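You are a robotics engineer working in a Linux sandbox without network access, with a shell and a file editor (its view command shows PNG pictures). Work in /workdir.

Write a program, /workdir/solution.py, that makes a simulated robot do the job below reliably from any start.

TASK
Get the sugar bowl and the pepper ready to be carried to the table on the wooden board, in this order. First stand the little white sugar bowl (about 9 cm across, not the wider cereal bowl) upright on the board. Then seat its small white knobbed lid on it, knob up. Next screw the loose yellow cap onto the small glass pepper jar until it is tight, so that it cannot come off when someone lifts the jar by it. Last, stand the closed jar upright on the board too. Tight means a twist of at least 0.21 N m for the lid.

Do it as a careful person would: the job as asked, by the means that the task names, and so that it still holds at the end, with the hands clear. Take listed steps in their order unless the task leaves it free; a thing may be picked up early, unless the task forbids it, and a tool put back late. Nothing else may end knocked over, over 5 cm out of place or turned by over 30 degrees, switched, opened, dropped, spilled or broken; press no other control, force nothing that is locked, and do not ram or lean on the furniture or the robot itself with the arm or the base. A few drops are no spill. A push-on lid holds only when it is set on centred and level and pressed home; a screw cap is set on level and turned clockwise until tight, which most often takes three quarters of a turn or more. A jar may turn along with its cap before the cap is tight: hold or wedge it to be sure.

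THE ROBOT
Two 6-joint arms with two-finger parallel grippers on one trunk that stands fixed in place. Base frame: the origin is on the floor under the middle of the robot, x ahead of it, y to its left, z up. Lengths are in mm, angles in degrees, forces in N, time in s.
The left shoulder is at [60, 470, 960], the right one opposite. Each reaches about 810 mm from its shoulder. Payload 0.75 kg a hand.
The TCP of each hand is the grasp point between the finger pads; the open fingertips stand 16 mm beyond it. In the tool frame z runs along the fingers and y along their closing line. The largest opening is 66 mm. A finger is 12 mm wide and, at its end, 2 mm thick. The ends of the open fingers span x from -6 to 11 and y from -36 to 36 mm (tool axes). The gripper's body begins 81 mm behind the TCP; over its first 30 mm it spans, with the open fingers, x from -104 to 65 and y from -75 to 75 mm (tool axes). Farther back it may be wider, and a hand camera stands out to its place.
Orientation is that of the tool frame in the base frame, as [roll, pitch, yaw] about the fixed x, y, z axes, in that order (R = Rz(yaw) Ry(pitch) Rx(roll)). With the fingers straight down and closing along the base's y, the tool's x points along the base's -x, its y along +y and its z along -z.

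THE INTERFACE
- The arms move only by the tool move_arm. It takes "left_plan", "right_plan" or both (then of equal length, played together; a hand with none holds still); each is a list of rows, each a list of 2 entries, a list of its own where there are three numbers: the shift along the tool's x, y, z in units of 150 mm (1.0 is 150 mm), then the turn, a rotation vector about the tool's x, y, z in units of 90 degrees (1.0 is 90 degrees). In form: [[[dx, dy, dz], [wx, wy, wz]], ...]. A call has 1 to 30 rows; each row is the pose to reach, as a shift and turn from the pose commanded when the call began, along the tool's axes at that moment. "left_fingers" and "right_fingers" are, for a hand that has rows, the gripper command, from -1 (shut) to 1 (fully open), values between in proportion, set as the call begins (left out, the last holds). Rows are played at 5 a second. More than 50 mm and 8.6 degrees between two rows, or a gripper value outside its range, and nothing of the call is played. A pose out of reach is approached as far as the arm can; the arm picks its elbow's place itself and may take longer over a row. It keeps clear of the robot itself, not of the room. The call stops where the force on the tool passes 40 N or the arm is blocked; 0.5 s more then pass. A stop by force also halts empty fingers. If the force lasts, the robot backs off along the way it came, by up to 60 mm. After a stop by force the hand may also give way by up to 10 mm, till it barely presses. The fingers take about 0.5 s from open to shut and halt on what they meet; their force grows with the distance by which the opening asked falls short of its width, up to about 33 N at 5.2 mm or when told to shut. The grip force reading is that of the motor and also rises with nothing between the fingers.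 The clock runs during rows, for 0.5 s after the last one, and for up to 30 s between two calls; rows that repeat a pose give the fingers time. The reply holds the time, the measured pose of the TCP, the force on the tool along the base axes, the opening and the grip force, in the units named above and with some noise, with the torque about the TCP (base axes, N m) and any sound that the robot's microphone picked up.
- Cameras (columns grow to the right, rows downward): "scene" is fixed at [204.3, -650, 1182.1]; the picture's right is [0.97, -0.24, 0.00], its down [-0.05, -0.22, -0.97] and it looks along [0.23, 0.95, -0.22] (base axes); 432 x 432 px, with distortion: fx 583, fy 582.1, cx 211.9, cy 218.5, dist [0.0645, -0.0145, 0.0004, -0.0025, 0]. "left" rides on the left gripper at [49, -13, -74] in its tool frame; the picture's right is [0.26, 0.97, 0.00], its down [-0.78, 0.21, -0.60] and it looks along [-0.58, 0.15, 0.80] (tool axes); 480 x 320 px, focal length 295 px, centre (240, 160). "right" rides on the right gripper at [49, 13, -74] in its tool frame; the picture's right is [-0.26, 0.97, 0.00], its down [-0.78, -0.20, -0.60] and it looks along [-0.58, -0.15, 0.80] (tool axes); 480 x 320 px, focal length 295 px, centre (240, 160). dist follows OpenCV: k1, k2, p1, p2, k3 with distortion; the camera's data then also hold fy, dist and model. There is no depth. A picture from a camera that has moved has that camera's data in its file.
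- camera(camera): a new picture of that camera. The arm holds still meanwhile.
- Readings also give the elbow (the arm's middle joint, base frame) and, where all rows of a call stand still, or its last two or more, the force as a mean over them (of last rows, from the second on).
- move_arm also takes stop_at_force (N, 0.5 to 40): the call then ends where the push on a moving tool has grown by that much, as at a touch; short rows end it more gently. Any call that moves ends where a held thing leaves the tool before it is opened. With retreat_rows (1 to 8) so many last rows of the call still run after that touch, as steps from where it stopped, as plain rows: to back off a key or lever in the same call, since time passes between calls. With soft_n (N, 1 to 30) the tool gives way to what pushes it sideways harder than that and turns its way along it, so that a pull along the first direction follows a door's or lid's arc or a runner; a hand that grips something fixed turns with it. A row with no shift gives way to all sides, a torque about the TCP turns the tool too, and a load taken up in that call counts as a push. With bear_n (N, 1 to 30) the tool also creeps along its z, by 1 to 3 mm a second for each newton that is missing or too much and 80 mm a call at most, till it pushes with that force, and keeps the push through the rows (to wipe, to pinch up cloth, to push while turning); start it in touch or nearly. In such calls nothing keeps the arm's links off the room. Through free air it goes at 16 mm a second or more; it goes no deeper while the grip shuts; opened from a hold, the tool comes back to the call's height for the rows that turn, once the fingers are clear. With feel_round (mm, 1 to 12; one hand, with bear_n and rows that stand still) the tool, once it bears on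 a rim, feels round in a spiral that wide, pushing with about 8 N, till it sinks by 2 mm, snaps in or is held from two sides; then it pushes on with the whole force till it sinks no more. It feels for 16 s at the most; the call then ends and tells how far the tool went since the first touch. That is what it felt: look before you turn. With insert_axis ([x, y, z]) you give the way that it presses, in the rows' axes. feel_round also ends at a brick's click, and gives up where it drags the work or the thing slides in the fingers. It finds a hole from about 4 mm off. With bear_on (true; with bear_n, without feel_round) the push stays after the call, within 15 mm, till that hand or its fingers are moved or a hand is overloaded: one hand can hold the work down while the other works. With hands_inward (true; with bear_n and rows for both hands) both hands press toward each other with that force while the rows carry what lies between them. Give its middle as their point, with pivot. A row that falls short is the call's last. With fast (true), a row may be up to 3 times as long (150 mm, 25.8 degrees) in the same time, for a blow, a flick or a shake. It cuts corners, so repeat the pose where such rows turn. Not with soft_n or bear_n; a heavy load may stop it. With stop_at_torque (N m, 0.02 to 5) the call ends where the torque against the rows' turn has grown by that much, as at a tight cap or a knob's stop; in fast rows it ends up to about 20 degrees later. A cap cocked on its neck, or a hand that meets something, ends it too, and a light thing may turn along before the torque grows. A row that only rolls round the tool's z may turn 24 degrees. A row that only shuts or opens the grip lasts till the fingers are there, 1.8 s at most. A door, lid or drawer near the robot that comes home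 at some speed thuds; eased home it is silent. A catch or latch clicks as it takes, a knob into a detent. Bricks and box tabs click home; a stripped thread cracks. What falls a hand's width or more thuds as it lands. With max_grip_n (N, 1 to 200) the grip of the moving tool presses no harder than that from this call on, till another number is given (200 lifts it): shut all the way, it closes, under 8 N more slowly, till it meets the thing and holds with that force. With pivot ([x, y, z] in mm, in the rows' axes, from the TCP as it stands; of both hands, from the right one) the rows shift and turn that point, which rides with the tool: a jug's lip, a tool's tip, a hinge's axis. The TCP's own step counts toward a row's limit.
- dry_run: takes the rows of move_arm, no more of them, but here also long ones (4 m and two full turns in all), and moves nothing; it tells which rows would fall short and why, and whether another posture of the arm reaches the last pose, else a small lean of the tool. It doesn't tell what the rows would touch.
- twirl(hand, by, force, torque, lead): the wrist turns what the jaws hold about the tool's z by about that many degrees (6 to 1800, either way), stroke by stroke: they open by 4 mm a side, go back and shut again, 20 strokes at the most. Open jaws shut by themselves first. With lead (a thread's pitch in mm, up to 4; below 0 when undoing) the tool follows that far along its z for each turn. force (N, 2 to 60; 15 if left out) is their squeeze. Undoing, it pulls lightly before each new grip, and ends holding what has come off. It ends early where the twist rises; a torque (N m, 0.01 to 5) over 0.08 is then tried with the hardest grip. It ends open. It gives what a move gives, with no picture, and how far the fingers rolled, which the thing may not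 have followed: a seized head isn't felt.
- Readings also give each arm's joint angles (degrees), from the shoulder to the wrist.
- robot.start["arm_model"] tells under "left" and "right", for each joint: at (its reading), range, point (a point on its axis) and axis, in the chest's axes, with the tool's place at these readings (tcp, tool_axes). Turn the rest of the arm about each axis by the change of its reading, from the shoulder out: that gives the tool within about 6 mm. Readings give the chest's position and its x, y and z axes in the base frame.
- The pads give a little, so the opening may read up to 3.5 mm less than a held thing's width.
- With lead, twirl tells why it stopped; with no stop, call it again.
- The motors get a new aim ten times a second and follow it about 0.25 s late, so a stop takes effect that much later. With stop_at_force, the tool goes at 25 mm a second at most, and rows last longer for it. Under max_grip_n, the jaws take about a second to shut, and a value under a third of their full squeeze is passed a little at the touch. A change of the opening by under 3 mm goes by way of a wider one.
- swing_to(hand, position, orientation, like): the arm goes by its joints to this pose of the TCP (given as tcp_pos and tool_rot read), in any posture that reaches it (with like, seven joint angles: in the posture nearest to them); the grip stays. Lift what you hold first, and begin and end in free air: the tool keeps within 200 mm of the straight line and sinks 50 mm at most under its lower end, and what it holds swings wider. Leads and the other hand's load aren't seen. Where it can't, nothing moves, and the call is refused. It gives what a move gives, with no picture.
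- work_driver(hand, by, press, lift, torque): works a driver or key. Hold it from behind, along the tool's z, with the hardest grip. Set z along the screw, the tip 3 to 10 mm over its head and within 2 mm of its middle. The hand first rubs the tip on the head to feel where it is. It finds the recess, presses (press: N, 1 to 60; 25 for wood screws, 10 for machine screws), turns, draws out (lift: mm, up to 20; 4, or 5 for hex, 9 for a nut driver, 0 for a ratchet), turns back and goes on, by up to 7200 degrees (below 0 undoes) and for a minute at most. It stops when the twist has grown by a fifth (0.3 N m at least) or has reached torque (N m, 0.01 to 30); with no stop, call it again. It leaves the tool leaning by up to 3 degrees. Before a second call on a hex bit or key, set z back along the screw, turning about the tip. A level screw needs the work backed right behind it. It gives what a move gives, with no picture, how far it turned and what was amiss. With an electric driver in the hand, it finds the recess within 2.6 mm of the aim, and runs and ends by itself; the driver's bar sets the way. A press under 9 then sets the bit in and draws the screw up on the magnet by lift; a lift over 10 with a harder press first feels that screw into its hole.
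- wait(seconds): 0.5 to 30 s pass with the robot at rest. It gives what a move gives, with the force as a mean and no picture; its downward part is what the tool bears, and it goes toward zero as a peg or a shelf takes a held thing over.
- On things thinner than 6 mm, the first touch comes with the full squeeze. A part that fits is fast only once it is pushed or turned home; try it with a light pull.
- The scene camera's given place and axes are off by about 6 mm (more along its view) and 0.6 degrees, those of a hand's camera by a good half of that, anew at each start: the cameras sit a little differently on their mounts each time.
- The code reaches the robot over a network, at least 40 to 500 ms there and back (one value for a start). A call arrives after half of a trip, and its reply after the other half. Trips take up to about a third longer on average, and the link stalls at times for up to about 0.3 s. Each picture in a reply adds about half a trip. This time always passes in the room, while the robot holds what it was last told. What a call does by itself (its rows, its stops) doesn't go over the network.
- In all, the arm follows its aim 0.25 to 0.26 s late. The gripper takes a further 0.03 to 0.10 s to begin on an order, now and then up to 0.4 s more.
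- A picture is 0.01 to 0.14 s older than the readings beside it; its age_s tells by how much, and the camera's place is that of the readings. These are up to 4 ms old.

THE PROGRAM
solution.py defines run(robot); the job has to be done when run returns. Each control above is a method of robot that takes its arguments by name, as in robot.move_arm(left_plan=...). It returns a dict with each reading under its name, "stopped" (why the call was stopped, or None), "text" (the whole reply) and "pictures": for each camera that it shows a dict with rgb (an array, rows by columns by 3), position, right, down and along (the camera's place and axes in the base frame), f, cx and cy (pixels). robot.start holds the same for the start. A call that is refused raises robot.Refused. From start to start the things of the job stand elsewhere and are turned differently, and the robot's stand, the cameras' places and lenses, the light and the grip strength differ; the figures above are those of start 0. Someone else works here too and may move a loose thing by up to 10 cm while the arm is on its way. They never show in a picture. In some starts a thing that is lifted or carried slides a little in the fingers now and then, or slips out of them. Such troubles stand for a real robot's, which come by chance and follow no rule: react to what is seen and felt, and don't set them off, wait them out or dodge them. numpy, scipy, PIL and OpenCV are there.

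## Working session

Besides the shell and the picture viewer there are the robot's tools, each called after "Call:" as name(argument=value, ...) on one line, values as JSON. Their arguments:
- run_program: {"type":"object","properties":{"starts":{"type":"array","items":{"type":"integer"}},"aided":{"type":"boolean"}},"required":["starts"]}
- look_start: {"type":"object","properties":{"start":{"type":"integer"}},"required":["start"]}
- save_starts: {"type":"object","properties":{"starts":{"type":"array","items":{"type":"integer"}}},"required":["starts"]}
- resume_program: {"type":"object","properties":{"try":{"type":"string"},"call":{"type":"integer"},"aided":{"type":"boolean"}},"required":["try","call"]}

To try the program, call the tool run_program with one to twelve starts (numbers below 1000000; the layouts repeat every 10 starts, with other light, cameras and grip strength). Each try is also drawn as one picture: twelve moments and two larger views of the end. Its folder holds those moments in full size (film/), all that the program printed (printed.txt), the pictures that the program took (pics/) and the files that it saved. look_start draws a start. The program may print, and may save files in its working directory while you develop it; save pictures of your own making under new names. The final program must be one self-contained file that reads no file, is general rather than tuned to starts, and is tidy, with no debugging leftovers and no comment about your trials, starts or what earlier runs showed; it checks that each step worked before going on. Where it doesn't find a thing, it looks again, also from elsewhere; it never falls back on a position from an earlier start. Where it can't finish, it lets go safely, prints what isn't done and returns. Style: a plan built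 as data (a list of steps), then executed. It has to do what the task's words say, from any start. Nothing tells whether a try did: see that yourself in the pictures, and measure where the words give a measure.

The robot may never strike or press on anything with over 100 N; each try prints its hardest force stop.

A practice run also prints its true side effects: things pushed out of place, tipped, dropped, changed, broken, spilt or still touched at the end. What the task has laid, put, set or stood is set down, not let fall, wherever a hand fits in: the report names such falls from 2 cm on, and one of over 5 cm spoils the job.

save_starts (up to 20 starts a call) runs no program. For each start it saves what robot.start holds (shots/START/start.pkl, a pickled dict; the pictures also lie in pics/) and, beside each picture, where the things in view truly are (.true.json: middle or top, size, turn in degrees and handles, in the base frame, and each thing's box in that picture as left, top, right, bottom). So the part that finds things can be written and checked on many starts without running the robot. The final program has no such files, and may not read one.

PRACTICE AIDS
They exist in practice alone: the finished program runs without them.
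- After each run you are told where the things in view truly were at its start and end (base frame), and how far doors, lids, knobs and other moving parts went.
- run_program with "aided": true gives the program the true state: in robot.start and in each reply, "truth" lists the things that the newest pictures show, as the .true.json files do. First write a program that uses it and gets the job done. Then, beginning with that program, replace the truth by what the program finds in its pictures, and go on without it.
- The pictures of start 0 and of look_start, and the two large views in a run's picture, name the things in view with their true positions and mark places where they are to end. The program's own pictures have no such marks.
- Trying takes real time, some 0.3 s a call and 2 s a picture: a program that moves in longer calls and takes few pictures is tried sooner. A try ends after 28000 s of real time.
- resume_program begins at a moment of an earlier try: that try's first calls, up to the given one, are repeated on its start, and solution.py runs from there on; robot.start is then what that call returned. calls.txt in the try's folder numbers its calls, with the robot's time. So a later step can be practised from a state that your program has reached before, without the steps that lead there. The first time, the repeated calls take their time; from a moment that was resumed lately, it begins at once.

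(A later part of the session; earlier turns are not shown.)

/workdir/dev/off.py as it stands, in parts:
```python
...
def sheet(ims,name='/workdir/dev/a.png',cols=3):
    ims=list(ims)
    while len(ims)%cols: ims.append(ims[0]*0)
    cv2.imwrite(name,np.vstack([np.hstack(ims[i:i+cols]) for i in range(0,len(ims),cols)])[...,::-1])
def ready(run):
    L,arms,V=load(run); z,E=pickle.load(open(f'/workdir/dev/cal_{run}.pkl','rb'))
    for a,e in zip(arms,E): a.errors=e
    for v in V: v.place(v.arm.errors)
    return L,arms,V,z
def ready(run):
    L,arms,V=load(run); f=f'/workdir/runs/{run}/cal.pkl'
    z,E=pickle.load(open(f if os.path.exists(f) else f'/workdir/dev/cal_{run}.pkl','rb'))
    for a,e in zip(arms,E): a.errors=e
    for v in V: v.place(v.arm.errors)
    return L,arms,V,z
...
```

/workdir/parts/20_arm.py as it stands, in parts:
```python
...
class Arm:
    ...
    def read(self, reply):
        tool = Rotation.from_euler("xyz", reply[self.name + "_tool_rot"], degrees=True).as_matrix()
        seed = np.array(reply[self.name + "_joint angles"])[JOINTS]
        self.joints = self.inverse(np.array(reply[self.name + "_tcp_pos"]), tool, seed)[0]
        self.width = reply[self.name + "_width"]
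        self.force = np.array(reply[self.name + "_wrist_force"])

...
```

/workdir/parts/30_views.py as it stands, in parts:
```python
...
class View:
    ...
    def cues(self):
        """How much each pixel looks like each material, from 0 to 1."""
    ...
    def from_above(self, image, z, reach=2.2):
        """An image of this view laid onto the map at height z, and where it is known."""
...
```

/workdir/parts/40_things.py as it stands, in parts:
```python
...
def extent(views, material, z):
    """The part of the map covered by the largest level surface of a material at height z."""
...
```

```bash
cd /workdir; cat parts/50_handling.py parts/probe3.py parts/probe4.py parts/hook.py dev/off.py
```

```text
# ---------------------------------------------------------------- handling

BOARD_THICKNESS = 22
FREE_HEIGHT = 140       # over the counter; nothing in the working area is as tall
GAP = 8                 # what a carried thing keeps from everything else


def box(xs, ys, zs):
    return np.stack(np.meshgrid(*(np.linspace(*ends, int(np.ptp(ends) / 15) + 2) for ends in (xs, ys, zs))), -1).reshape(-1, 3)


BODY = np.vstack([box((35, 65), (-35, 35), (-95, -62)), box((-25, 35), (-75, 75), (-110, -81)),
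                  box((-110, -25), (-25, 25), (-120, -94))])


def hand_points(opening):
    """Points all over the hand, in the tool's axes."""
    finger = np.vstack([FINGER[:4] + share * (FINGER[4:] - FINGER[:4]) for share in np.linspace(0, 1.6, 9)])
    return np.vstack([BODY] + [(finger + [0, opening / 2, 0]) * [1, side, 1] for side in (-1, 1)])


@dataclass(frozen=True)
class Grip:
    """A way to pinch a thing."""
    height: float       # of the pinch over the thing's foot
    offsets: tuple      # of the pinch from the thing's axis, along the closing line
    depth: float        # of the pinch beyond the TCP
    tilts: tuple        # of the hand, the best first
    turns: tuple        # of the hand out of the arm's plane, the best first
    opening: float      # on the way in and out
    widths: tuple       # between which the fingers halt on it


SOME_TURNS = (0, 15, -15, 30, -30, 45, -45)
ALL_TURNS = SOME_TURNS + (60, -60, 90, -90, 120, -120)
GRIPS = {BOWL: Grip(58, (-36.3, 36.3), 7, (15, 25, 35, 45, 52), SOME_TURNS, 30, (1, 12)),
         LID: Grip(31.5, (0,), 7, (10, 20, 30, 40, 50), SOME_TURNS, 44, (13, 21)),
         JAR: Grip(60, (0,), 3, (80,), SOME_TURNS, 66, (37, 45)),
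         CAP: Grip(9, (0,), 10, (0,), ALL_TURNS, 60, (33, 41))}


class Counter:
    """What is known of the counter: its height, the board on it and the pose of each thing."""

    def __init__(self):
        self.level, self.board, self.poses = COUNTER_GUESS, None, {}

    def terrain(self, *ignored):
        """The height of whatever stands on or next to each point of the map."""
        heights = (self.level + BOARD_THICKNESS * self.board).astype(np.float32)
        x, y = np.meshgrid(*(MAP_ORIGIN[i] + np.arange(MAP_SIZE[i]) for i in range(2)))
        for shape, pose in self.poses.items():
            if shape not in ignored:
                heights[np.hypot(x - pose.foot[0], y - pose.foot[1]) < shape.radius] = pose.foot[2] + shape.height
        return cv2.dilate(heights, cv2.getStructuringElement(cv2.MORPH_ELLIPSE, (4 * GAP + 1,) * 2))

    def surface(self, point):
        return self.level + BOARD_THICKNESS * float(look_up(self.board, point))


def look_up(layer, points):
    """A map's values under some points."""
    cells = np.clip(np.round(points[..., :2] - MAP_ORIGIN), 0, np.array(MAP_SIZE) - 1).astype(int)
    return layer[cells[..., 1], cells[..., 0]]


def headroom(terrain, points):
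    """How far the points could sink before one of them touches the terrain."""
    return np.min(points[..., 2] - look_up(terrain, points), axis=-1)


class Hand(Arm):
    """An arm that looks at, takes, carries and sets down the things on the counter."""

    def __init__(self, robot, name, counter):
        super().__init__(robot, name)
        self.counter = counter
        self.held, self.hold = None, None       # the shape in the fingers and its pose in the tool's axes

    def look(self):
        return View(self, self.robot.camera(camera=self.name)["pictures"][self.name])

    def free_height(self, tool):
        """The TCP's height at which the whole hand is over everything."""
        return self.counter.level + FREE_HEIGHT - (hand_points(FULL_OPENING) @ tool[2]).min()

    def rise(self):
        tcp, tool = self.pose()
        if tcp[2] < self.free_height(tool) - 10:
            self.go(self.within_reach(at_height(tcp, self.free_height(tool)), tool), step=30)

    def within_reach(self, tcp, tool):
        """The point, drawn toward the shoulder as far as the arm needs it."""
        back = -direction(self.heading(tcp))
        return next((tcp + d * back for d in range(0, 120, 10) if self.posture(tcp + d * back, tool) is not None), tcp)

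    def travel(self, tcp, tool):
        """Take the empty hand over everything to a pose."""
        self.rise()
        self.swing(self.within_reach(at_height(tcp, max(tcp[2], self.free_height(tool))), tool), tool)
        self.go(tcp, tool)

    def park(self):
        tcp = np.array([280, 400 * self.side, self.counter.level + 250])
        self.rise()
        self.swing(tcp, self.facing(tcp))

    def grasps(self, shape, grip):
        """The poses in which this hand can pinch a thing where it stands, the best first."""
        terrain, points = self.counter.terrain(shape), hand_points(grip.opening)
        foot = self.counter.poses[shape].foot
        for _, tilt, swivel, offset in sorted((i + j + k / 2, tilt, swivel, offset) for i, tilt in enumerate(grip.tilts)
                                              for j, swivel in enumerate(grip.turns) for k, offset in enumerate(grip.offsets)):
            tool = tool_axes(self.heading(foot) + swivel, tilt)
            tcp = foot + grip.height * UP + tool @ [-2.5, offset, -grip.depth]
            way = [tcp - back * tool[:, 2] for back in (0, 30, 60)]
            if (min(headroom(terrain, place + points @ tool.T) for place in way) > 1
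                    and self.posture(tcp + 20 * UP, tool) is not None):
                yield tcp, tool

    def take(self, shape, grip):
        """Look at a thing from close by, then pinch it."""
        tcp, tool = next(self.grasps(shape, grip), (None, None))
        if tcp is None:
            raise Trouble(f"the {self.name} hand can't get at the {shape.name}")
        self.travel(tcp - 60 * tool[:, 2], tool)
        for back, opening in ((60, FULL_OPENING), (28, grip.opening)):
            self.go(tcp - back * tool[:, 2], tool, within=3)
            self.fingers(opening)
            before = self.counter.poses[shape]
            pose = fit(shape, [self.look()], before, [3, 3, 0, 0, 0])
            note('take', shape.name, 'tilt', lean(-tool[:, 2]).round(), 'shift', pose.foot - before.foot, 'match', round(pose.match, 2)); self.robot.compare(shape, pose)
            if pose.match < 0.25:
                raise Trouble(f"the {shape.name} isn't where it was")
        pose = before
        self.go(tcp, tool, step=8, within=1.5)
        note('  at grasp', self.pose()[0] - tcp)
        tcp, tool = self.pose()
        self.held, self.hold = shape, Pose((pose.foot - tcp) @ tool, pose.axis @ tool)
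        self.fingers(0)
        note('  width', self.width, 'moved by grip', self.pose()[0] - tcp)
        if not grip.widths[0] < self.width < grip.widths[1]:
            raise Trouble(f"the {self.name} hand missed the {shape.name}")

    def load(self):
        """The pose of the held thing."""
        tcp, tool = self.pose()
        return Pose(tcp + tool @ self.hold.foot, tool @ self.hold.axis)

    def check_load(self):
        """See how the held thing lies in the fingers now."""
        tcp, tool = self.pose()
        before = self.load()
        pose = fit(self.held, [self.look()], before, [3, 3, 3, 5, 5], GRIPS[self.held].height)
        note('  in hand', self.held.name, 'shift', pose.foot - before.foot, 'axis', pose.axis * 57.3, 'match', round(pose.match, 2), 'width', self.width); self.robot.compare(self.held, pose)
        if pose.match > 0.3:
            self.hold = Pose((pose.foot - tcp) @ tool, pose.axis @ tool)

    def holding_at(self, foot, swivel=0.0):
        """The pose of the hand in which the held thing stands upright at `foot`, with the hand in the arm's plane."""
        tool = self.pose()[1]
        axis = tool @ self.hold.axis
        righting = np.cross(axis, UP)
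        tool = turn(lean(axis) * righting / (np.linalg.norm(righting) + 1e-9)) @ tool
        heading = np.degrees(np.arctan2(-tool[0, 1], tool[1, 1]))
        tool = turn((self.heading(foot) + swivel - heading) * UP) @ tool
        return foot - tool @ self.hold.foot, tool

    def swivel(self):
        """How far the hand is turned out of the arm's plane."""
        tool = self.pose()[1]
        return (np.degrees(np.arctan2(-tool[0, 1], tool[1, 1])) - self.heading(self.load().foot) + 180) % 360 - 180

    def carry(self, goal, swivel=None):
        """Bring the held thing to just over `goal` by the way on which it stays lowest."""
        shape, start, first = self.held, self.load().foot, self.swivel()
        last = first if swivel is None else swivel
        terrain = self.counter.terrain(shape)
        points = np.vstack([hand_points(self.width), self.hold.foot + shape.points[::8, ::6].reshape(-1, 3) @ self.hold.axes().T])
        ways = []
        middle, across = (start + goal) / 2, np.cross(goal - start, UP) / (span(start, goal) + 1e-9)
        for bend in range(-100, 101, 20):
            shares = ease(int(1.3 * max((span(start, goal) + abs(bend)) / 14, abs(last - first) / 3)) + 2)
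            feet = [at_height(start + s * (goal - start) + np.sin(np.pi * s) * bend * across, self.counter.level) for s in np.r_[0, shares]]
            poses = [self.holding_at(foot, first + s * (last - first)) for foot, s in zip(feet, np.r_[0, shares])]
            lifts = np.array([GAP - headroom(terrain, tcp + points @ tool.T) for tcp, tool in poses])
            lifts = np.max(lifts - 1.2 * span(np.array(feet)[:, None], np.array(feet)), axis=1)
            ways.append((lifts.mean() + lifts.max() + abs(bend) / 10, [(tcp + lift * UP, tool) for (tcp, tool), lift in zip(poses, lifts)]))
        cost, poses = min(ways, key=lambda way: way[0])
        note('  carry cost', [round(w[0]) for w in ways], len(poses))
        self.go(*poses[0], step=10, within=2.5)
        joints, path = self.joints + self.errors[:6], []
        for tcp, tool in poses[1:]:
            joints, miss = self.inverse(tcp, tool, joints)
            if miss > 1:
                raise Trouble(f"the way of the {self.name} hand leads out of its reach")
            path.append(joints - self.errors[:6])
        self.follow(path)

    def set_down(self, foot):
        """Lower the held thing onto what is under `foot`, pressing a little."""
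        self.go(*self.holding_at(foot + 6 * UP, self.swivel()), step=10, within=1)
        note('  over', self.load().foot - foot, self.force)
        self.go(*self.holding_at(foot - 2.5 * UP, self.swivel()), step=3)
        note('  down', self.load().foot - foot, self.force)
        self.go(*self.holding_at(foot - 2.5 * UP, self.swivel()), step=3)
        note('  down', self.load().foot - foot, self.force)

    def let_go(self):
        """Open the fingers and draw them back."""
        shape = self.held
        self.counter.poses[shape] = Pose(at_height(self.load().foot, self.load().foot[2]), UP)
        self.held = None
        self.fingers(GRIPS[shape].opening)
        tcp, tool = self.pose()
        self.go(tcp - 60 * tool[:, 2] + 5 * UP, tool, step=12)
        self.fingers(FULL_OPENING)

SURVEY = {
    "right": [(30, 300, 270, -10, 30), (52, 390, 260, -10, 12), (58, 450, 210, -5, -2), (45, 480, 190, 0, -85),
              (50, 520, 170, 25, 50), (42, 470, 190, -5, 112), (40, 380, 170, -18, 60)],
    "left": [(-25, 280, 290, -12, -25), (-48, 360, 280, -10, 10), (-60, 500, 170, 0, 15), (-58, 450, 210, -5, -30),
             (-57, 560, 170, 25, -57), (-52, 490, 180, 0, -130), (-50, 420, 180, -15, -80)],
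}
def take(robot, C, arms, a, s):
    for _ in range(3):
        try: return a.take(s, GRIPS[s])
        except Trouble as e:
            note('TROUBLE', e); a.held = None; a.fingers(GRIPS[s].opening); a.lift(50); a.fingers(66)
            a.park(); V = views(arms)
            C.poses[s] = max((fit(s, V, Pose(p, UP), [5, 5, 0, 0, 0]) for p in likely_places(s, V, C.level, 2)), key=lambda p: p.match)
def views(arms):
    arms[0].park(); V = []
    for a in arms[::-1]:
        for hd, d, z, tilt, az in SURVEY[a.name]:
            p = at_height(a.shoulder + d * direction(hd), 850 + z); a.swing(p, a.facing(p, tilt, hd - az)); V.append(a.look())
        if a.name == 'right': a.park()
    return V
def survey(robot):
    C = Counter()
    arms = [Hand(robot, "left", C), Hand(robot, "right", C)]
    V = views(arms)
    C.level, res = calibrate(arms, V, C.level)
    _pickle.dump((C.level, [a.errors for a in arms]), open('cal.pkl', 'wb'))
    C.board = find_board(V, C.level + 22)
    for s in (BOWL, LID, JAR, CAP, CEREAL_BOWL):
        C.poses[s] = max((fit(s, V, Pose(p, UP), [5, 5, 0, 0, 0]) for p in likely_places(s, V, C.level, 2)), key=lambda p: p.match)
    robot.gauge(C)
    return C, arms
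def run(robot):
    C, (L, R) = survey(robot)
    ys, xs = np.nonzero(C.board); mid = np.r_[np.r_[xs.mean(), ys.mean()] + MAP_ORIGIN, C.level + 22]
    take(robot, C, [L, R], L, BOWL)
    L.lift(10, step=4); L.check_load()
    spot = mid + [30, 60, 0]
    L.carry(spot, 0); L.check_load(); L.set_down(spot); L.let_go()
    V = [L.look()]
    tcp, tool = L.pose(); L.go(tcp + [-20, 0, 40] + 40 * tool[:, 1], tool); V.append(L.look())
    for vs in ([V[0]], [V[1]], V):
        p = fit(BOWL, vs, Pose(spot, UP), [4, 4, 0, 0, 0]); note('bowl', p.foot - spot, p.match); robot.compare(BOWL, p)
    C.poses[BOWL] = p
    take(robot, C, [L, R], L, LID)
    L.lift(10, step=4); L.check_load()
    seat = p.at(58)
    L.carry(seat, 0); L.check_load(); L.set_down(seat); L.look(); L.let_go()
    V = [L.look()]
    tcp, tool = L.pose(); L.go(tcp + [-20, 0, 40] + 40 * tool[:, 1], tool); V.append(L.look())
    p = fit(LID, V, Pose(seat, UP), [3, 3, 3, 5, 5], 8); note('lid', p.foot - seat, p.axis * 57.3, p.match); robot.compare(LID, p)
    # how low can a level hand go
    for tilt in (90, 80, 70):
        p = mid + [70, -120, 85]; L.travel(p, L.facing(p, tilt))
        L.go(p - 8 * UP)
        r = L.play(L.line(p - 62 * UP, L.pose()[1], 2.6), rest=0, stop_at_force=8)
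        note('tilt', tilt, 'tcp over board', L.pose()[0][2] - mid[2], lean(-L.pose()[1][:, 2]), r['stopped'], L.force)
        L.lift(30)
    L.park()


# ---- development hook
import pickle as _pickle, time as _time, traceback as _tb
LOG = []
def note(*a):
    LOG.append(('note', a, None))
    with open('notes.txt', 'a') as f: print(*a, file=f)
np.set_printoptions(precision=1, suppress=True, linewidth=200)
class _Spy:
    def __init__(self, robot):
        self.r, self.start, self.Refused = robot, robot.start, robot.Refused
        self.n = 0; self.truth = {}; self.keep(robot.start)
        LOG.append(('start', {}, dict(robot.start)))
    def keep(self, o):
        for t in o.get('truth') or []:
            if 'centre' in t and not (t['name'] == 'lid' and t['size'][0] > 45): self.truth[t['name']] = t
    NAMES = {'sugar bowl': 'sugar bowl', "sugar bowl's lid": 'sugar bowl lid', 'pepper jar': 'spice jar', 'yellow cap': 'lid', 'cereal bowl': 'cereal bowl'}
    offset = np.zeros(3)
    def gauge(self, C):
        if self.truth:
            self.offset = np.mean([C.poses[s].at(s.height / 2) - self.truth[self.NAMES[s.name]]['centre'] for s in (BOWL, LID, JAR, CAP)], 0)
            note('gauge', self.offset, 'level', C.level)
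    def compare(self, s, p):
        t = self.truth.get(self.NAMES[s.name])
        if t: note('      truth', s.name, 'est-true', p.at(s.height / 2) - self.offset - t['centre'], 'tilt est/true', round(lean(p.axis), 1), t['tilt'], 'true', t['centre'], 'yaw', t['yaw'])
    def __getattr__(self, name):
        def f(**k):
            o = getattr(self.r, name)(**k); self.n += 1; self.keep(o)
            LOG.append((name, k, dict(o)))
            extra = [l for l in o['text'].split('\n') if not l.startswith(('t:', 'left_', 'right_', 'chest', 'taken', 'left joints', 'right joints'))]
            if extra: note('  call', self.n, name, extra)
            return o
        return f
_run = run
def run(robot):
    try: _run(_Spy(robot))
    except Exception: print(_tb.format_exc()[-1500:])
    finally: _pickle.dump(LOG, open('log.pkl', 'wb'))
"""load the parts offline"""
import pickle, numpy as np, glob, os
np.set_printoptions(precision=2,suppress=True,linewidth=180)
_src=''.join(open(f).read() for f in sorted(glob.glob('/workdir/parts/[0-9]*.py')))
exec(compile(_src,'parts','exec'))
class Stub:
    def __init__(s,start): s.start=start
def load(run):
    L=pickle.load(open(f'/workdir/runs/{run}/log.pkl','rb'))
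    start=L[0][2]; arms={h:Arm(Stub(start),h) for h in('left','right')}; V=[]; truth={}; n=-1
    for name,k,o in L:
        if o is None: continue
        n+=1
        for t in o.get('truth') or []:
            if 'centre' in t and not (t['name']=='lid' and t['size'][0]>45): truth[t['name']]=t
        if 'left_tcp_pos' in o:
            for a in arms.values(): a.read(o)
        if name=='camera' and k['camera']!='scene':
            v=View(arms[k['camera']],o['pictures'][k['camera']]); v.truth=dict(truth); v.call=n; v.width=v.arm.width; V.append(v)
    return L,list(arms.values()),V
def sheet(ims,name='/workdir/dev/a.png',cols=3):
    ims=list(ims)
    while len(ims)%cols: ims.append(ims[0]*0)
    cv2.imwrite(name,np.vstack([np.hstack(ims[i:i+cols]) for i in range(0,len(ims),cols)])[...,::-1])
def ready(run):
    L,arms,V=load(run); z,E=pickle.load(open(f'/workdir/dev/cal_{run}.pkl','rb'))
    for a,e in zip(arms,E): a.errors=e
    for v in V: v.place(v.arm.errors)
    return L,arms,V,z
def ready(run):
    L,arms,V=load(run); f=f'/workdir/runs/{run}/cal.pkl'
    z,E=pickle.load(open(f if os.path.exists(f) else f'/workdir/dev/cal_{run}.pkl','rb'))
    for a,e in zip(arms,E): a.errors=e
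    for v in V: v.place(v.arm.errors)
    return L,arms,V,z
def trace(run,lo,hi,hand=0):
    L,arms,V,z=ready(run); a=arms[hand]; n=-1
    for name,k,o in L:
        if o is None: continue
        n+=1
        if lo<=n<=hi and 'left_tcp_pos' in o:
            a.read(o); p,R=a.pose()
            print(n,name,len(k.get(a.name+'_plan',[])),np.round(p,1),'tilt',round(lean(-R[:,2]),1),'w',a.width,'g',o[a.name+'_grip_force'],'F',a.force,'T',o[a.name+'_ft_torque'],o['stopped'] or '')
def draw(v,shape,pose,col=(255,0,0),im=None,k=2):
    if im is None: im=cv2.resize((255*(v.rgb/255.)**.7).astype(np.uint8),None,fx=k,fy=k,interpolation=cv2.INTER_CUBIC)
    A=pose.axes(); p,_=shape.outline((v.position-pose.foot)@A)
    for u in v.project(pose.foot+p@A.T):
        if np.abs(u).max()<2000: cv2.circle(im,tuple(np.round((u+.5)*k-.5).astype(int)),1,col,-1)
    return im
def commands(run,hand=0):
    """true commanded joints after each call, rebuilt from the rows"""
    L=pickle.load(open(f'/workdir/runs/{run}/log.pkl','rb')); a=Arm(Stub(L[0][2]),('left','right')[hand])
    p,R=a.forward(a.joints)[:2]; n=-1; out=[]; q=a.joints.copy()
    for name,k,o in L:
        if o is None: continue
        n+=1
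        if 'left_tcp_pos' not in o or n==0: continue
        q0=a.joints.copy(); a.read(o); rows=k.get(a.name+'_plan')
        if rows: p,R=p+R@np.array(rows[-1][0])*150,R@turn(np.array(rows[-1][1])*90)
        if name in('swing_to','twirl') and k['hand']==a.name: return out
        if o['stopped'] and rows: p,R=a.forward(a.joints)[:2]
        c=a.inverse(p,R,a.joints)[0]
        if rows: out.append((n,len(rows),a.joints.copy(),a.joints-q0,c-a.joints,c-q,o['t'],a.force.copy(),np.array(o[a.name+'_ft_torque'])))
        q=c
    return out
def torques(a,q,f,T):
    J=a.forward(q)[2]; return J[:3].T@f/1000*57.2958+J[3:].T@T
def jtrace(run,lo,hi,hand=0):
    L,arms,V=load(run); a=arms[hand]
    for n,k,q,dq,tr,dc,t,f,T in commands(run,hand):
        J=a.forward(q)[2]; tf=-J[:3].T@f/1000*57.2958; tau=tf-J[3:].T@T; tau[[1,2,4]]-=tf[4]
        if lo<=n<=hi: print(n,k,'q',q[[1,2]].round(),'dcmd',dc[[1,2,4]],'dq',dq[[1,2,4]],'trail',tr[[1,2,4]],'tau',tau[[1,2,4]].round(1))
```

View /workdir/start0/pics/000_scene.png

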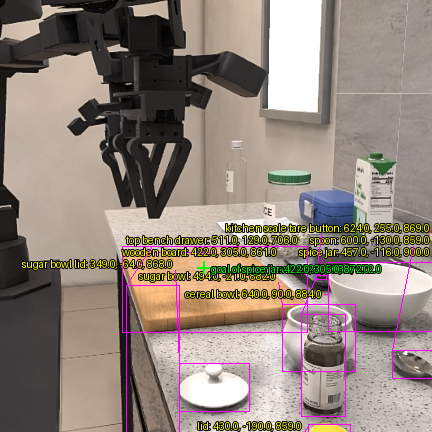

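View /workdir/runs/010_start5/film.png

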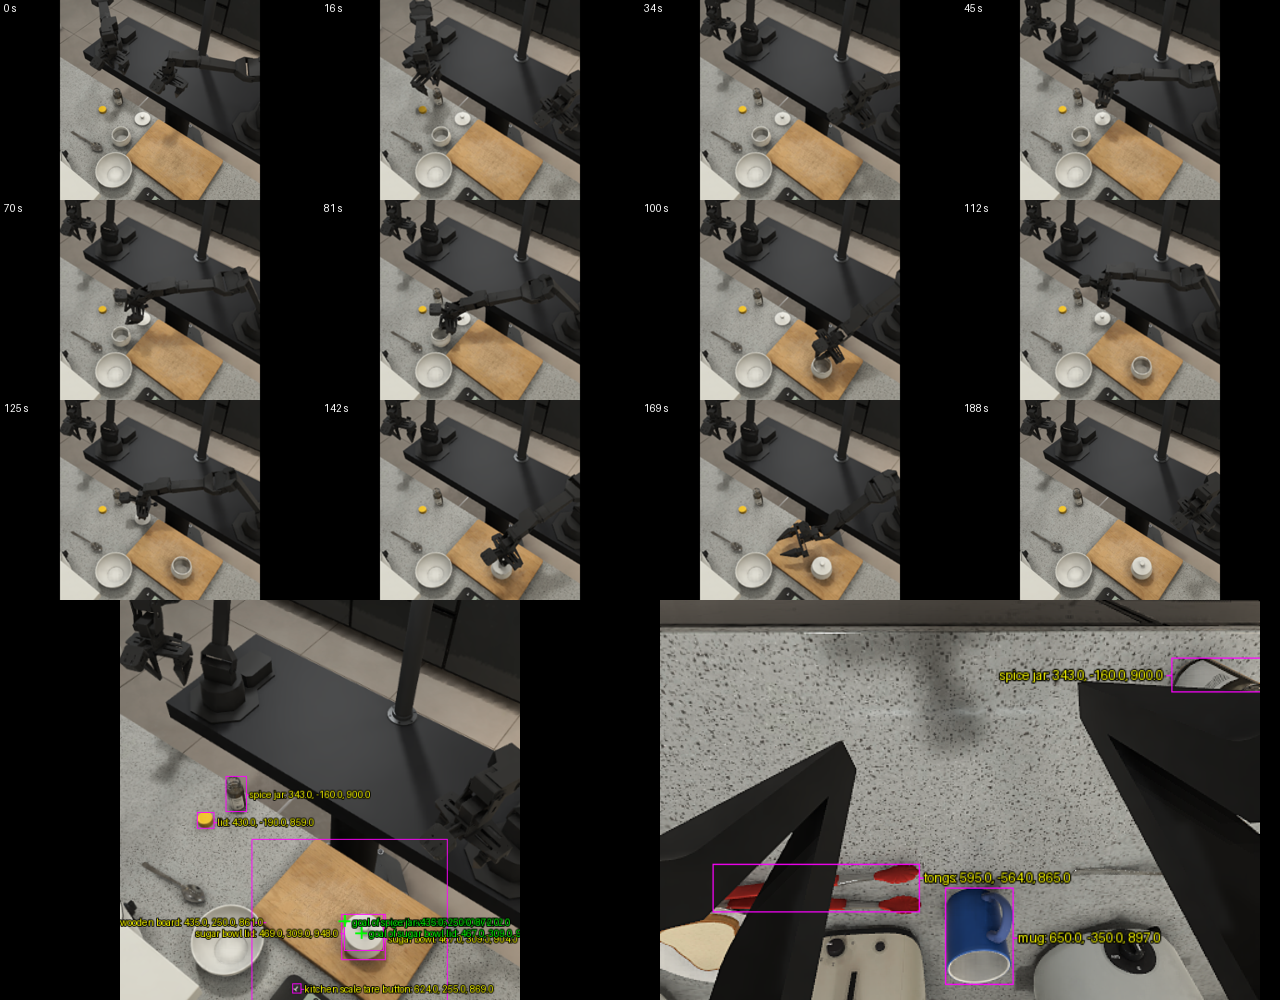

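```bash
cd /workdir; ls runs/010_start5 runs/010_start2 shots/0 shots/0/* start0/pics; cat runs/010_start5/notes.txt; cat shots/0/pics/*right*.true.json | head -c 3000
```

```text
shots/0/start.pkl

runs/010_start2:
cal.pkl
calls.txt
film.png
log.pkl
notes.txt
printed.txt
solution.py

runs/010_start5:
cal.pkl
calls.txt
film.png
log.pkl
notes.txt
printed.txt
solution.py

shots/0:
pics
start.pkl

shots/0/pics:
000_left.json
000_left.png
000_left.true.json
000_right.json
000_right.png
000_right.true.json
000_scene.json
000_scene.png
000_scene.true.json

start0/pics:
000_left.json
000_left.png
000_right.json
000_right.png
000_scene.json
000_scene.png
gauge [ 3.5  2.3 -0.1] level 849.7467302681788
take sugar bowl tilt 35.0 shift [-0.3  0.5  0. ] match 0.39
      truth sugar bowl est-true [-0.2  0.6  0.4] tilt est/true 0.0 0 true [500.0, 0.0, 882.0] yaw 90.0
take sugar bowl tilt 35.0 shift [-0.6  0.8  0. ] match 0.47
      truth sugar bowl est-true [-0.5  0.8  0.4] tilt est/true 0.0 0 true [500.0, 0.0, 882.0] yaw 90.0
  at grasp [ 0.1  1.2 -0.7]
  width 6.0 moved by grip [ 1.5 -0.8 -0.8]
  in hand sugar bowl shift [7.7 2.6 1.2] axis [-2.8 -3.9 57.1] match 0.32 width 6.0
      truth sugar bowl est-true [ 3.2 -3.  -5.7] tilt est/true 4.8 9 true [503.0, 2.0, 899.0] yaw 90.0
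  carry cost [68, 66, 64, 62, 60, 58, 89, 120, 128, 134, 138] 31
  in hand sugar bowl shift [0.9 0.9 2.2] axis [-3.9  0.1 57.2] match 0.49 width 5.7
      truth sugar bowl est-true [-0.8  0.2 -1.4] tilt est/true 3.9 7 true [462.0, 309.0, 917.0] yaw 114.0
  over [0.2 0.  5.8] [-13.9   6.2  -5.1]
  down [ 2.4 -1.  -0. ] [ 2.6 -1.8  5. ]
  down [ 2.2 -0.9 -0.5] [14.5 -7.3 -0.5]
bowl [3.5 0.3 0. ] 0.4939759036144578
      truth sugar bowl est-true [-1.1  0.6  0.4] tilt est/true 0.0 0 true [467.0, 308.0, 904.0] yaw 113.0
bowl [3.5 0.4 0. ] 0.44375
      truth sugar bowl est-true [-1.1  0.7  0.4] tilt est/true 0.0 0 true [467.0, 308.0, 904.0] yaw 113.0
bowl [3.4 0.3 0. ] 0.4325153374233129
      truth sugar bowl est-true [-1.2  0.6  0.4] tilt est/true 0.0 0 true [467.0, 308.0, 904.0] yaw 113.0
take sugar bowl's lid tilt 10.0 shift [0.1 0.3 0. ] match 0.87
      truth sugar bowl's lid est-true [ 0.4  0.  -0.1] tilt est/true 0.0 0 true [351.0, 3.0, 868.0] yaw -175.0
take sugar bowl's lid tilt 10.0 shift [0.1 0.  0. ] match 0.89
      truth sugar bowl's lid est-true [ 0.3 -0.2 -0.1] tilt est/true 0.0 0 true [351.0, 3.0, 868.0] yaw -175.0
  at grasp [ 0.5  0.5 -0. ]
  width 18.8 moved by grip [ 0.1  0.1 -0.3]
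  in hand sugar bowl's lid shift [0.3 1.1 0.6] axis [-0.1 -0.5 57.3] match 0.71 width 18.8
      truth sugar bowl's lid est-true [0.2 0.3 0. ] tilt est/true 0.5 1 true [351.0, 5.0, 876.0] yaw -175.0
  carry cost [155, 154, 153, 152, 151, 149, 151, 152, 153, 153, 154] 33
  in hand sugar bowl's lid shift [-0.   0.   0.2] axis [-0.4  0.2 57.3] match 0.7 width 18.8
      truth sugar bowl's lid est-true [-1.3  0.2  0.9] tilt est/true 0.4 0 true [466.0, 311.0, 963.0] yaw -139.0
  over [-0.1  0.5  5.7] [ 0.5 -0.2 -4.6]
  down [ 2.8  0.1 -0.3] [ 6.9 -1.4 15.5]
  down [ 1.8  1.  -0.7] [ 7.  -1.8 13.8]
lid [2.  0.5 1.2] [ 0.9  0.  57.3] 0.7948717948717948
      truth sugar bowl's lid est-true [-1.   0.2  1. ] tilt est/true 0.9 0 true [469.0, 309.0, 948.0] yaw -138.0
  call 99 move_arm ["stopped in row 2 (left hand): the force on the tool changed by as much as was asked; the commanded pose now lies on the row's line, as far along as the tool got"]
tilt 90 tcp over board 74.59719703447945 87.99007021466036 stopped in row 2 (left hand): the force on the tool changed by as much as was asked; the commanded pose now lies on the row's line, as far along as the tool got [-4.1  1.2 -0.7]
  call 105 move_arm ["stopped in row 17 (left hand): the force on the tool changed by as much as was asked; the commanded pose now lies on the row's line, as far along as the tool got"]
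tilt 80 tcp over board 49.68990764064063 80.13155307674779 stopped in row 17 (left hand): the force on the tool changed by as much as was asked; the commanded pose now lies on the row's line, as far along as the tool got [ 1.7 -0.9 -3.9]
  call 111 move_arm ["stopped in row 4 (left hand): the force on the tool changed by as much as was asked; the commanded pose now lies on the row's line, as far along as the tool got"]
tilt 70 tcp over board 70.33169688227883 67.40691382700987 stopped in row 4 (left hand): the force on the tool changed by as much as was asked; the commanded pose now lies on the row's line, as far along as the tool got [ 2.1 -0.6 -2.8]
{"time_s": 0.0, "things": [{"name": "sugar bowl", "centre": [494.0, -21.0, 882.0], "size": [89.0, 89.0, 65.0], "yaw": -104.0, "tilt": 0, "foot_top_z": [850.0, 915.0], "box": [296, 154, 374, 230]}, {"name": "chopping board", "top": [422.0, 305.0, 872.0], "size": [331.0, 225.0], "yaw": 90.0}, {"name": "sugar bowl lid", "centre": [349.0, -64.0, 868.0], "size": [78.0, 78.0, 36.0], "yaw": -107.0, "tilt": 0, "foot_top_z": [850.0, 886.0], "handles": [[349.0, -64.0, 882.0]], "box": [244, 34, 320, 109]}, {"name": "spice jar", "centre": [457.0, -116.0, 900.0], "size": [43.0, 43.0, 100.0], "yaw": -84.0, "tilt": 0, "foot_top_z": [850.0, 950.0], "box": [232, 147, 271, 229]}, {"name": "lid", "centre": [430.0, -190.0, 859.0], "size": [39.0, 39.0, 18.0], "yaw": 90.0, "tilt": 0, "foot_top_z": [850.0, 868.0], "box": [173, 139, 206, 171]}, {"name": "wooden board", "centre": [422.0, 305.0, 861.0], "size": [360.0, 250.0, 22.0], "yaw": 90.0, "tilt": 0, "foot_top_z": [850.0, 872.0], "box": [467, 36, 480, 87]}, {"name": "spoon", "centre": [600.0, -130.0, 859.0], "size": [189.0, 39.0, 18.0], "yaw": 94.0, "tilt": 0, "foot_top_z": [850.0, 868.0], "handles":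 [[602.0, -156.0, 858.0]], "box": [203, 222, 322, 245]}, {"name": "cereal bowl", "centre": [640.0, 90.0, 884.0], "size": [150.0, 148.0, 68.0], "yaw": -90.0, "tilt": 0, "foot_top_z": [850.0, 918.0], "box": [366, 230, 419, 301]}, {"name": "top bench drawer", "centre": [511.0, 129.0, 706.0], "handles": [[305.0, 132.0, 814.0]], "moves": "slides", "axis": [-1.0, 0.0, 0.0], "now": 0.0, "shut_open": [0.0, 400.0], "box": [171, 0, 354, 41]}, {"name": "kitchen scale tare button", "centre": [624.0, 255.0, 869.0], "handles": [[624.0, 255.0, 871.0]], "moves": "slides", "axis": [0.0, 0.0, -1.0], "now": -0.0, "shut_open": [0.0, 2.0]}]}
```

```bash
cd /workdir; cat > dev/t3.py <<'E'
import sys; sys.path.insert(0,'/workdir/dev')
from off import *
import time
ims=[]
for run in ['006_start1','006_start2','006_start3','006_start4','006_start6','006_start7','006_start9','006_start15']:
    L,arms,V,z=ready(run); V=V[:14]
    if not ims: print(arms[0].limits, arms[1].limits)
    t=time.time()
    best=0; seen=0
    for v in V:
        lay,known=v.from_above(np.dstack([v.cues['stone'],v.clear]).astype(np.float32),z)
        k=(known&(lay[...,1]>.99)).astype(np.float32)
        best=best+(cv2.blur(lay[...,0]*k,(9,9))>0.6); seen=seen+k
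    im=np.dstack([np.clip(seen*25,0,255),(best>=1)*120+(best>=2)*135,extent(V,'wood',z+22)*255]).astype(np.uint8)
    ims.append(cv2.resize(im.transpose(1,0,2)[::-1,::-1],None,fx=.6,fy=.6,interpolation=cv2.INTER_AREA))
    print(run,time.time()-t)
sheet(ims,cols=2)
E
python3 dev/t3.py; python3 -c "
import sys; sys.path.insert(0,'dev')
from off import *
import pickle
for run in ('007_start2','010_start2'):
    print(open(f'runs/{run}/notes.txt').read()[-1500:])
"
```

```text
[[-175.  175.]
 [-104.   70.]
 [   2.  178.]
 [-175.  175.]
 [-105.  126.]
 [-175.  175.]] [[-175.  175.]
 [-104.   70.]
 [   2.  178.]
 [-175.  175.]
 [-105.  126.]
 [-175.  175.]]
006_start1 0.6000452041625977
006_start2 0.5028483867645264
006_start3 0.5058269500732422
006_start4 0.5322799682617188
006_start6 0.5182600021362305
006_start7 0.5345816612243652
006_start9 0.5429391860961914
006_start15 0.5207295417785645
gauge [-0.7 -2.6 -0.6] level 849.2907097567568
take sugar bowl tilt 25.0 shift [-1.   0.1  0. ] match 0.41
      truth sugar bowl est-true [-0.6  0.2  0.4] tilt est/true 0.0 0 true [448.0, -17.0, 882.0] yaw -91.0
  width 5.4 moved by grip [-0.  -0.1 -0.2]
  in hand sugar bowl shift [-0.5  0.7  2.6] axis [ 0.1 -1.3 57.3] match 0.48 width 5.4
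      truth sugar bowl est-true [-1.8  1.2  1.7] tilt est/true 1.3 0 true [448.0, -17.0, 884.0] yaw -92.0
  carry cost [83, 70, 63, 60, 58, 56, 58, 60, 62, 113, 126] 33
  call 51 move_arm ['stopped in row 18 (left hand): the held thing left the tool; the commanded pose is now the measured one']

atch 0.4 width 5.2
      truth sugar bowl est-true [ 3.5 -0.6 -2.9] tilt est/true 6.1 9 true [466.0, 313.0, 916.0] yaw -64.0
  over [ 0.1 -0.   6.5] [ 5.2 -0.7 -8.2]
  down [ 0.1 -1.2  2.1] [-1.7  0.7  3.3]
  down [ 0.7 -1.7 -1.1] [-13.2   4.    2.3]
bowl [1.  1.1 0. ] 0.30625
      truth sugar bowl est-true [ 3.  -0.1  0.4] tilt est/true 0.0 0 true [463.0, 311.0, 904.0] yaw -65.0
bowl [3.3 1.3 0. ] 0.4897959183673469
      truth sugar bowl est-true [5.3 0.1 0.4] tilt est/true 0.0 0 true [463.0, 311.0, 904.0] yaw -65.0
bowl [0.6 0.7 0. ] 0.28620689655172415
      truth sugar bowl est-true [ 2.6 -0.4  0.4] tilt est/true 0.0 0 true [463.0, 311.0, 904.0] yaw -65.0
take sugar bowl's lid tilt 10.0 shift [ 0.3 -0.6  0. ] match 0.83
      truth sugar bowl's lid est-true [ 0.1  0.3 -0.1] tilt est/true 0.0 0 true [344.0, -11.0, 868.0] yaw 178.0
take sugar bowl's lid tilt 10.0 shift [ 0.  -0.2  0. ] match 0.74
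      truth sugar bowl's lid est-true [-0.2  0.8 -0.1] tilt est/true 0.0 0 true [344.0, -11.0, 868.0] yaw 178.0
  at grasp [-0.7 -1.  -0.7]
  width 18.7 moved by grip [0.4 0.3 0.2]
  in hand sugar bowl's lid shift [-1.8 -0.5  0.7] axis [-0.1 -0.1 57.3] match 0.62 width 18.7
      truth sugar bowl's lid est-true [-0.9  1.9  0.4] tilt est/true 0.2 1 true [344.0, -10.0, 876.0] yaw 178.0
  carry cost [153, 153, 152, 151, 149, 147, 148, 150, 151, 152, 152] 34
  call 78 move_arm ['stopped in row 10 (left hand): the held thing left the tool; the commanded pose is now the measured one']
```

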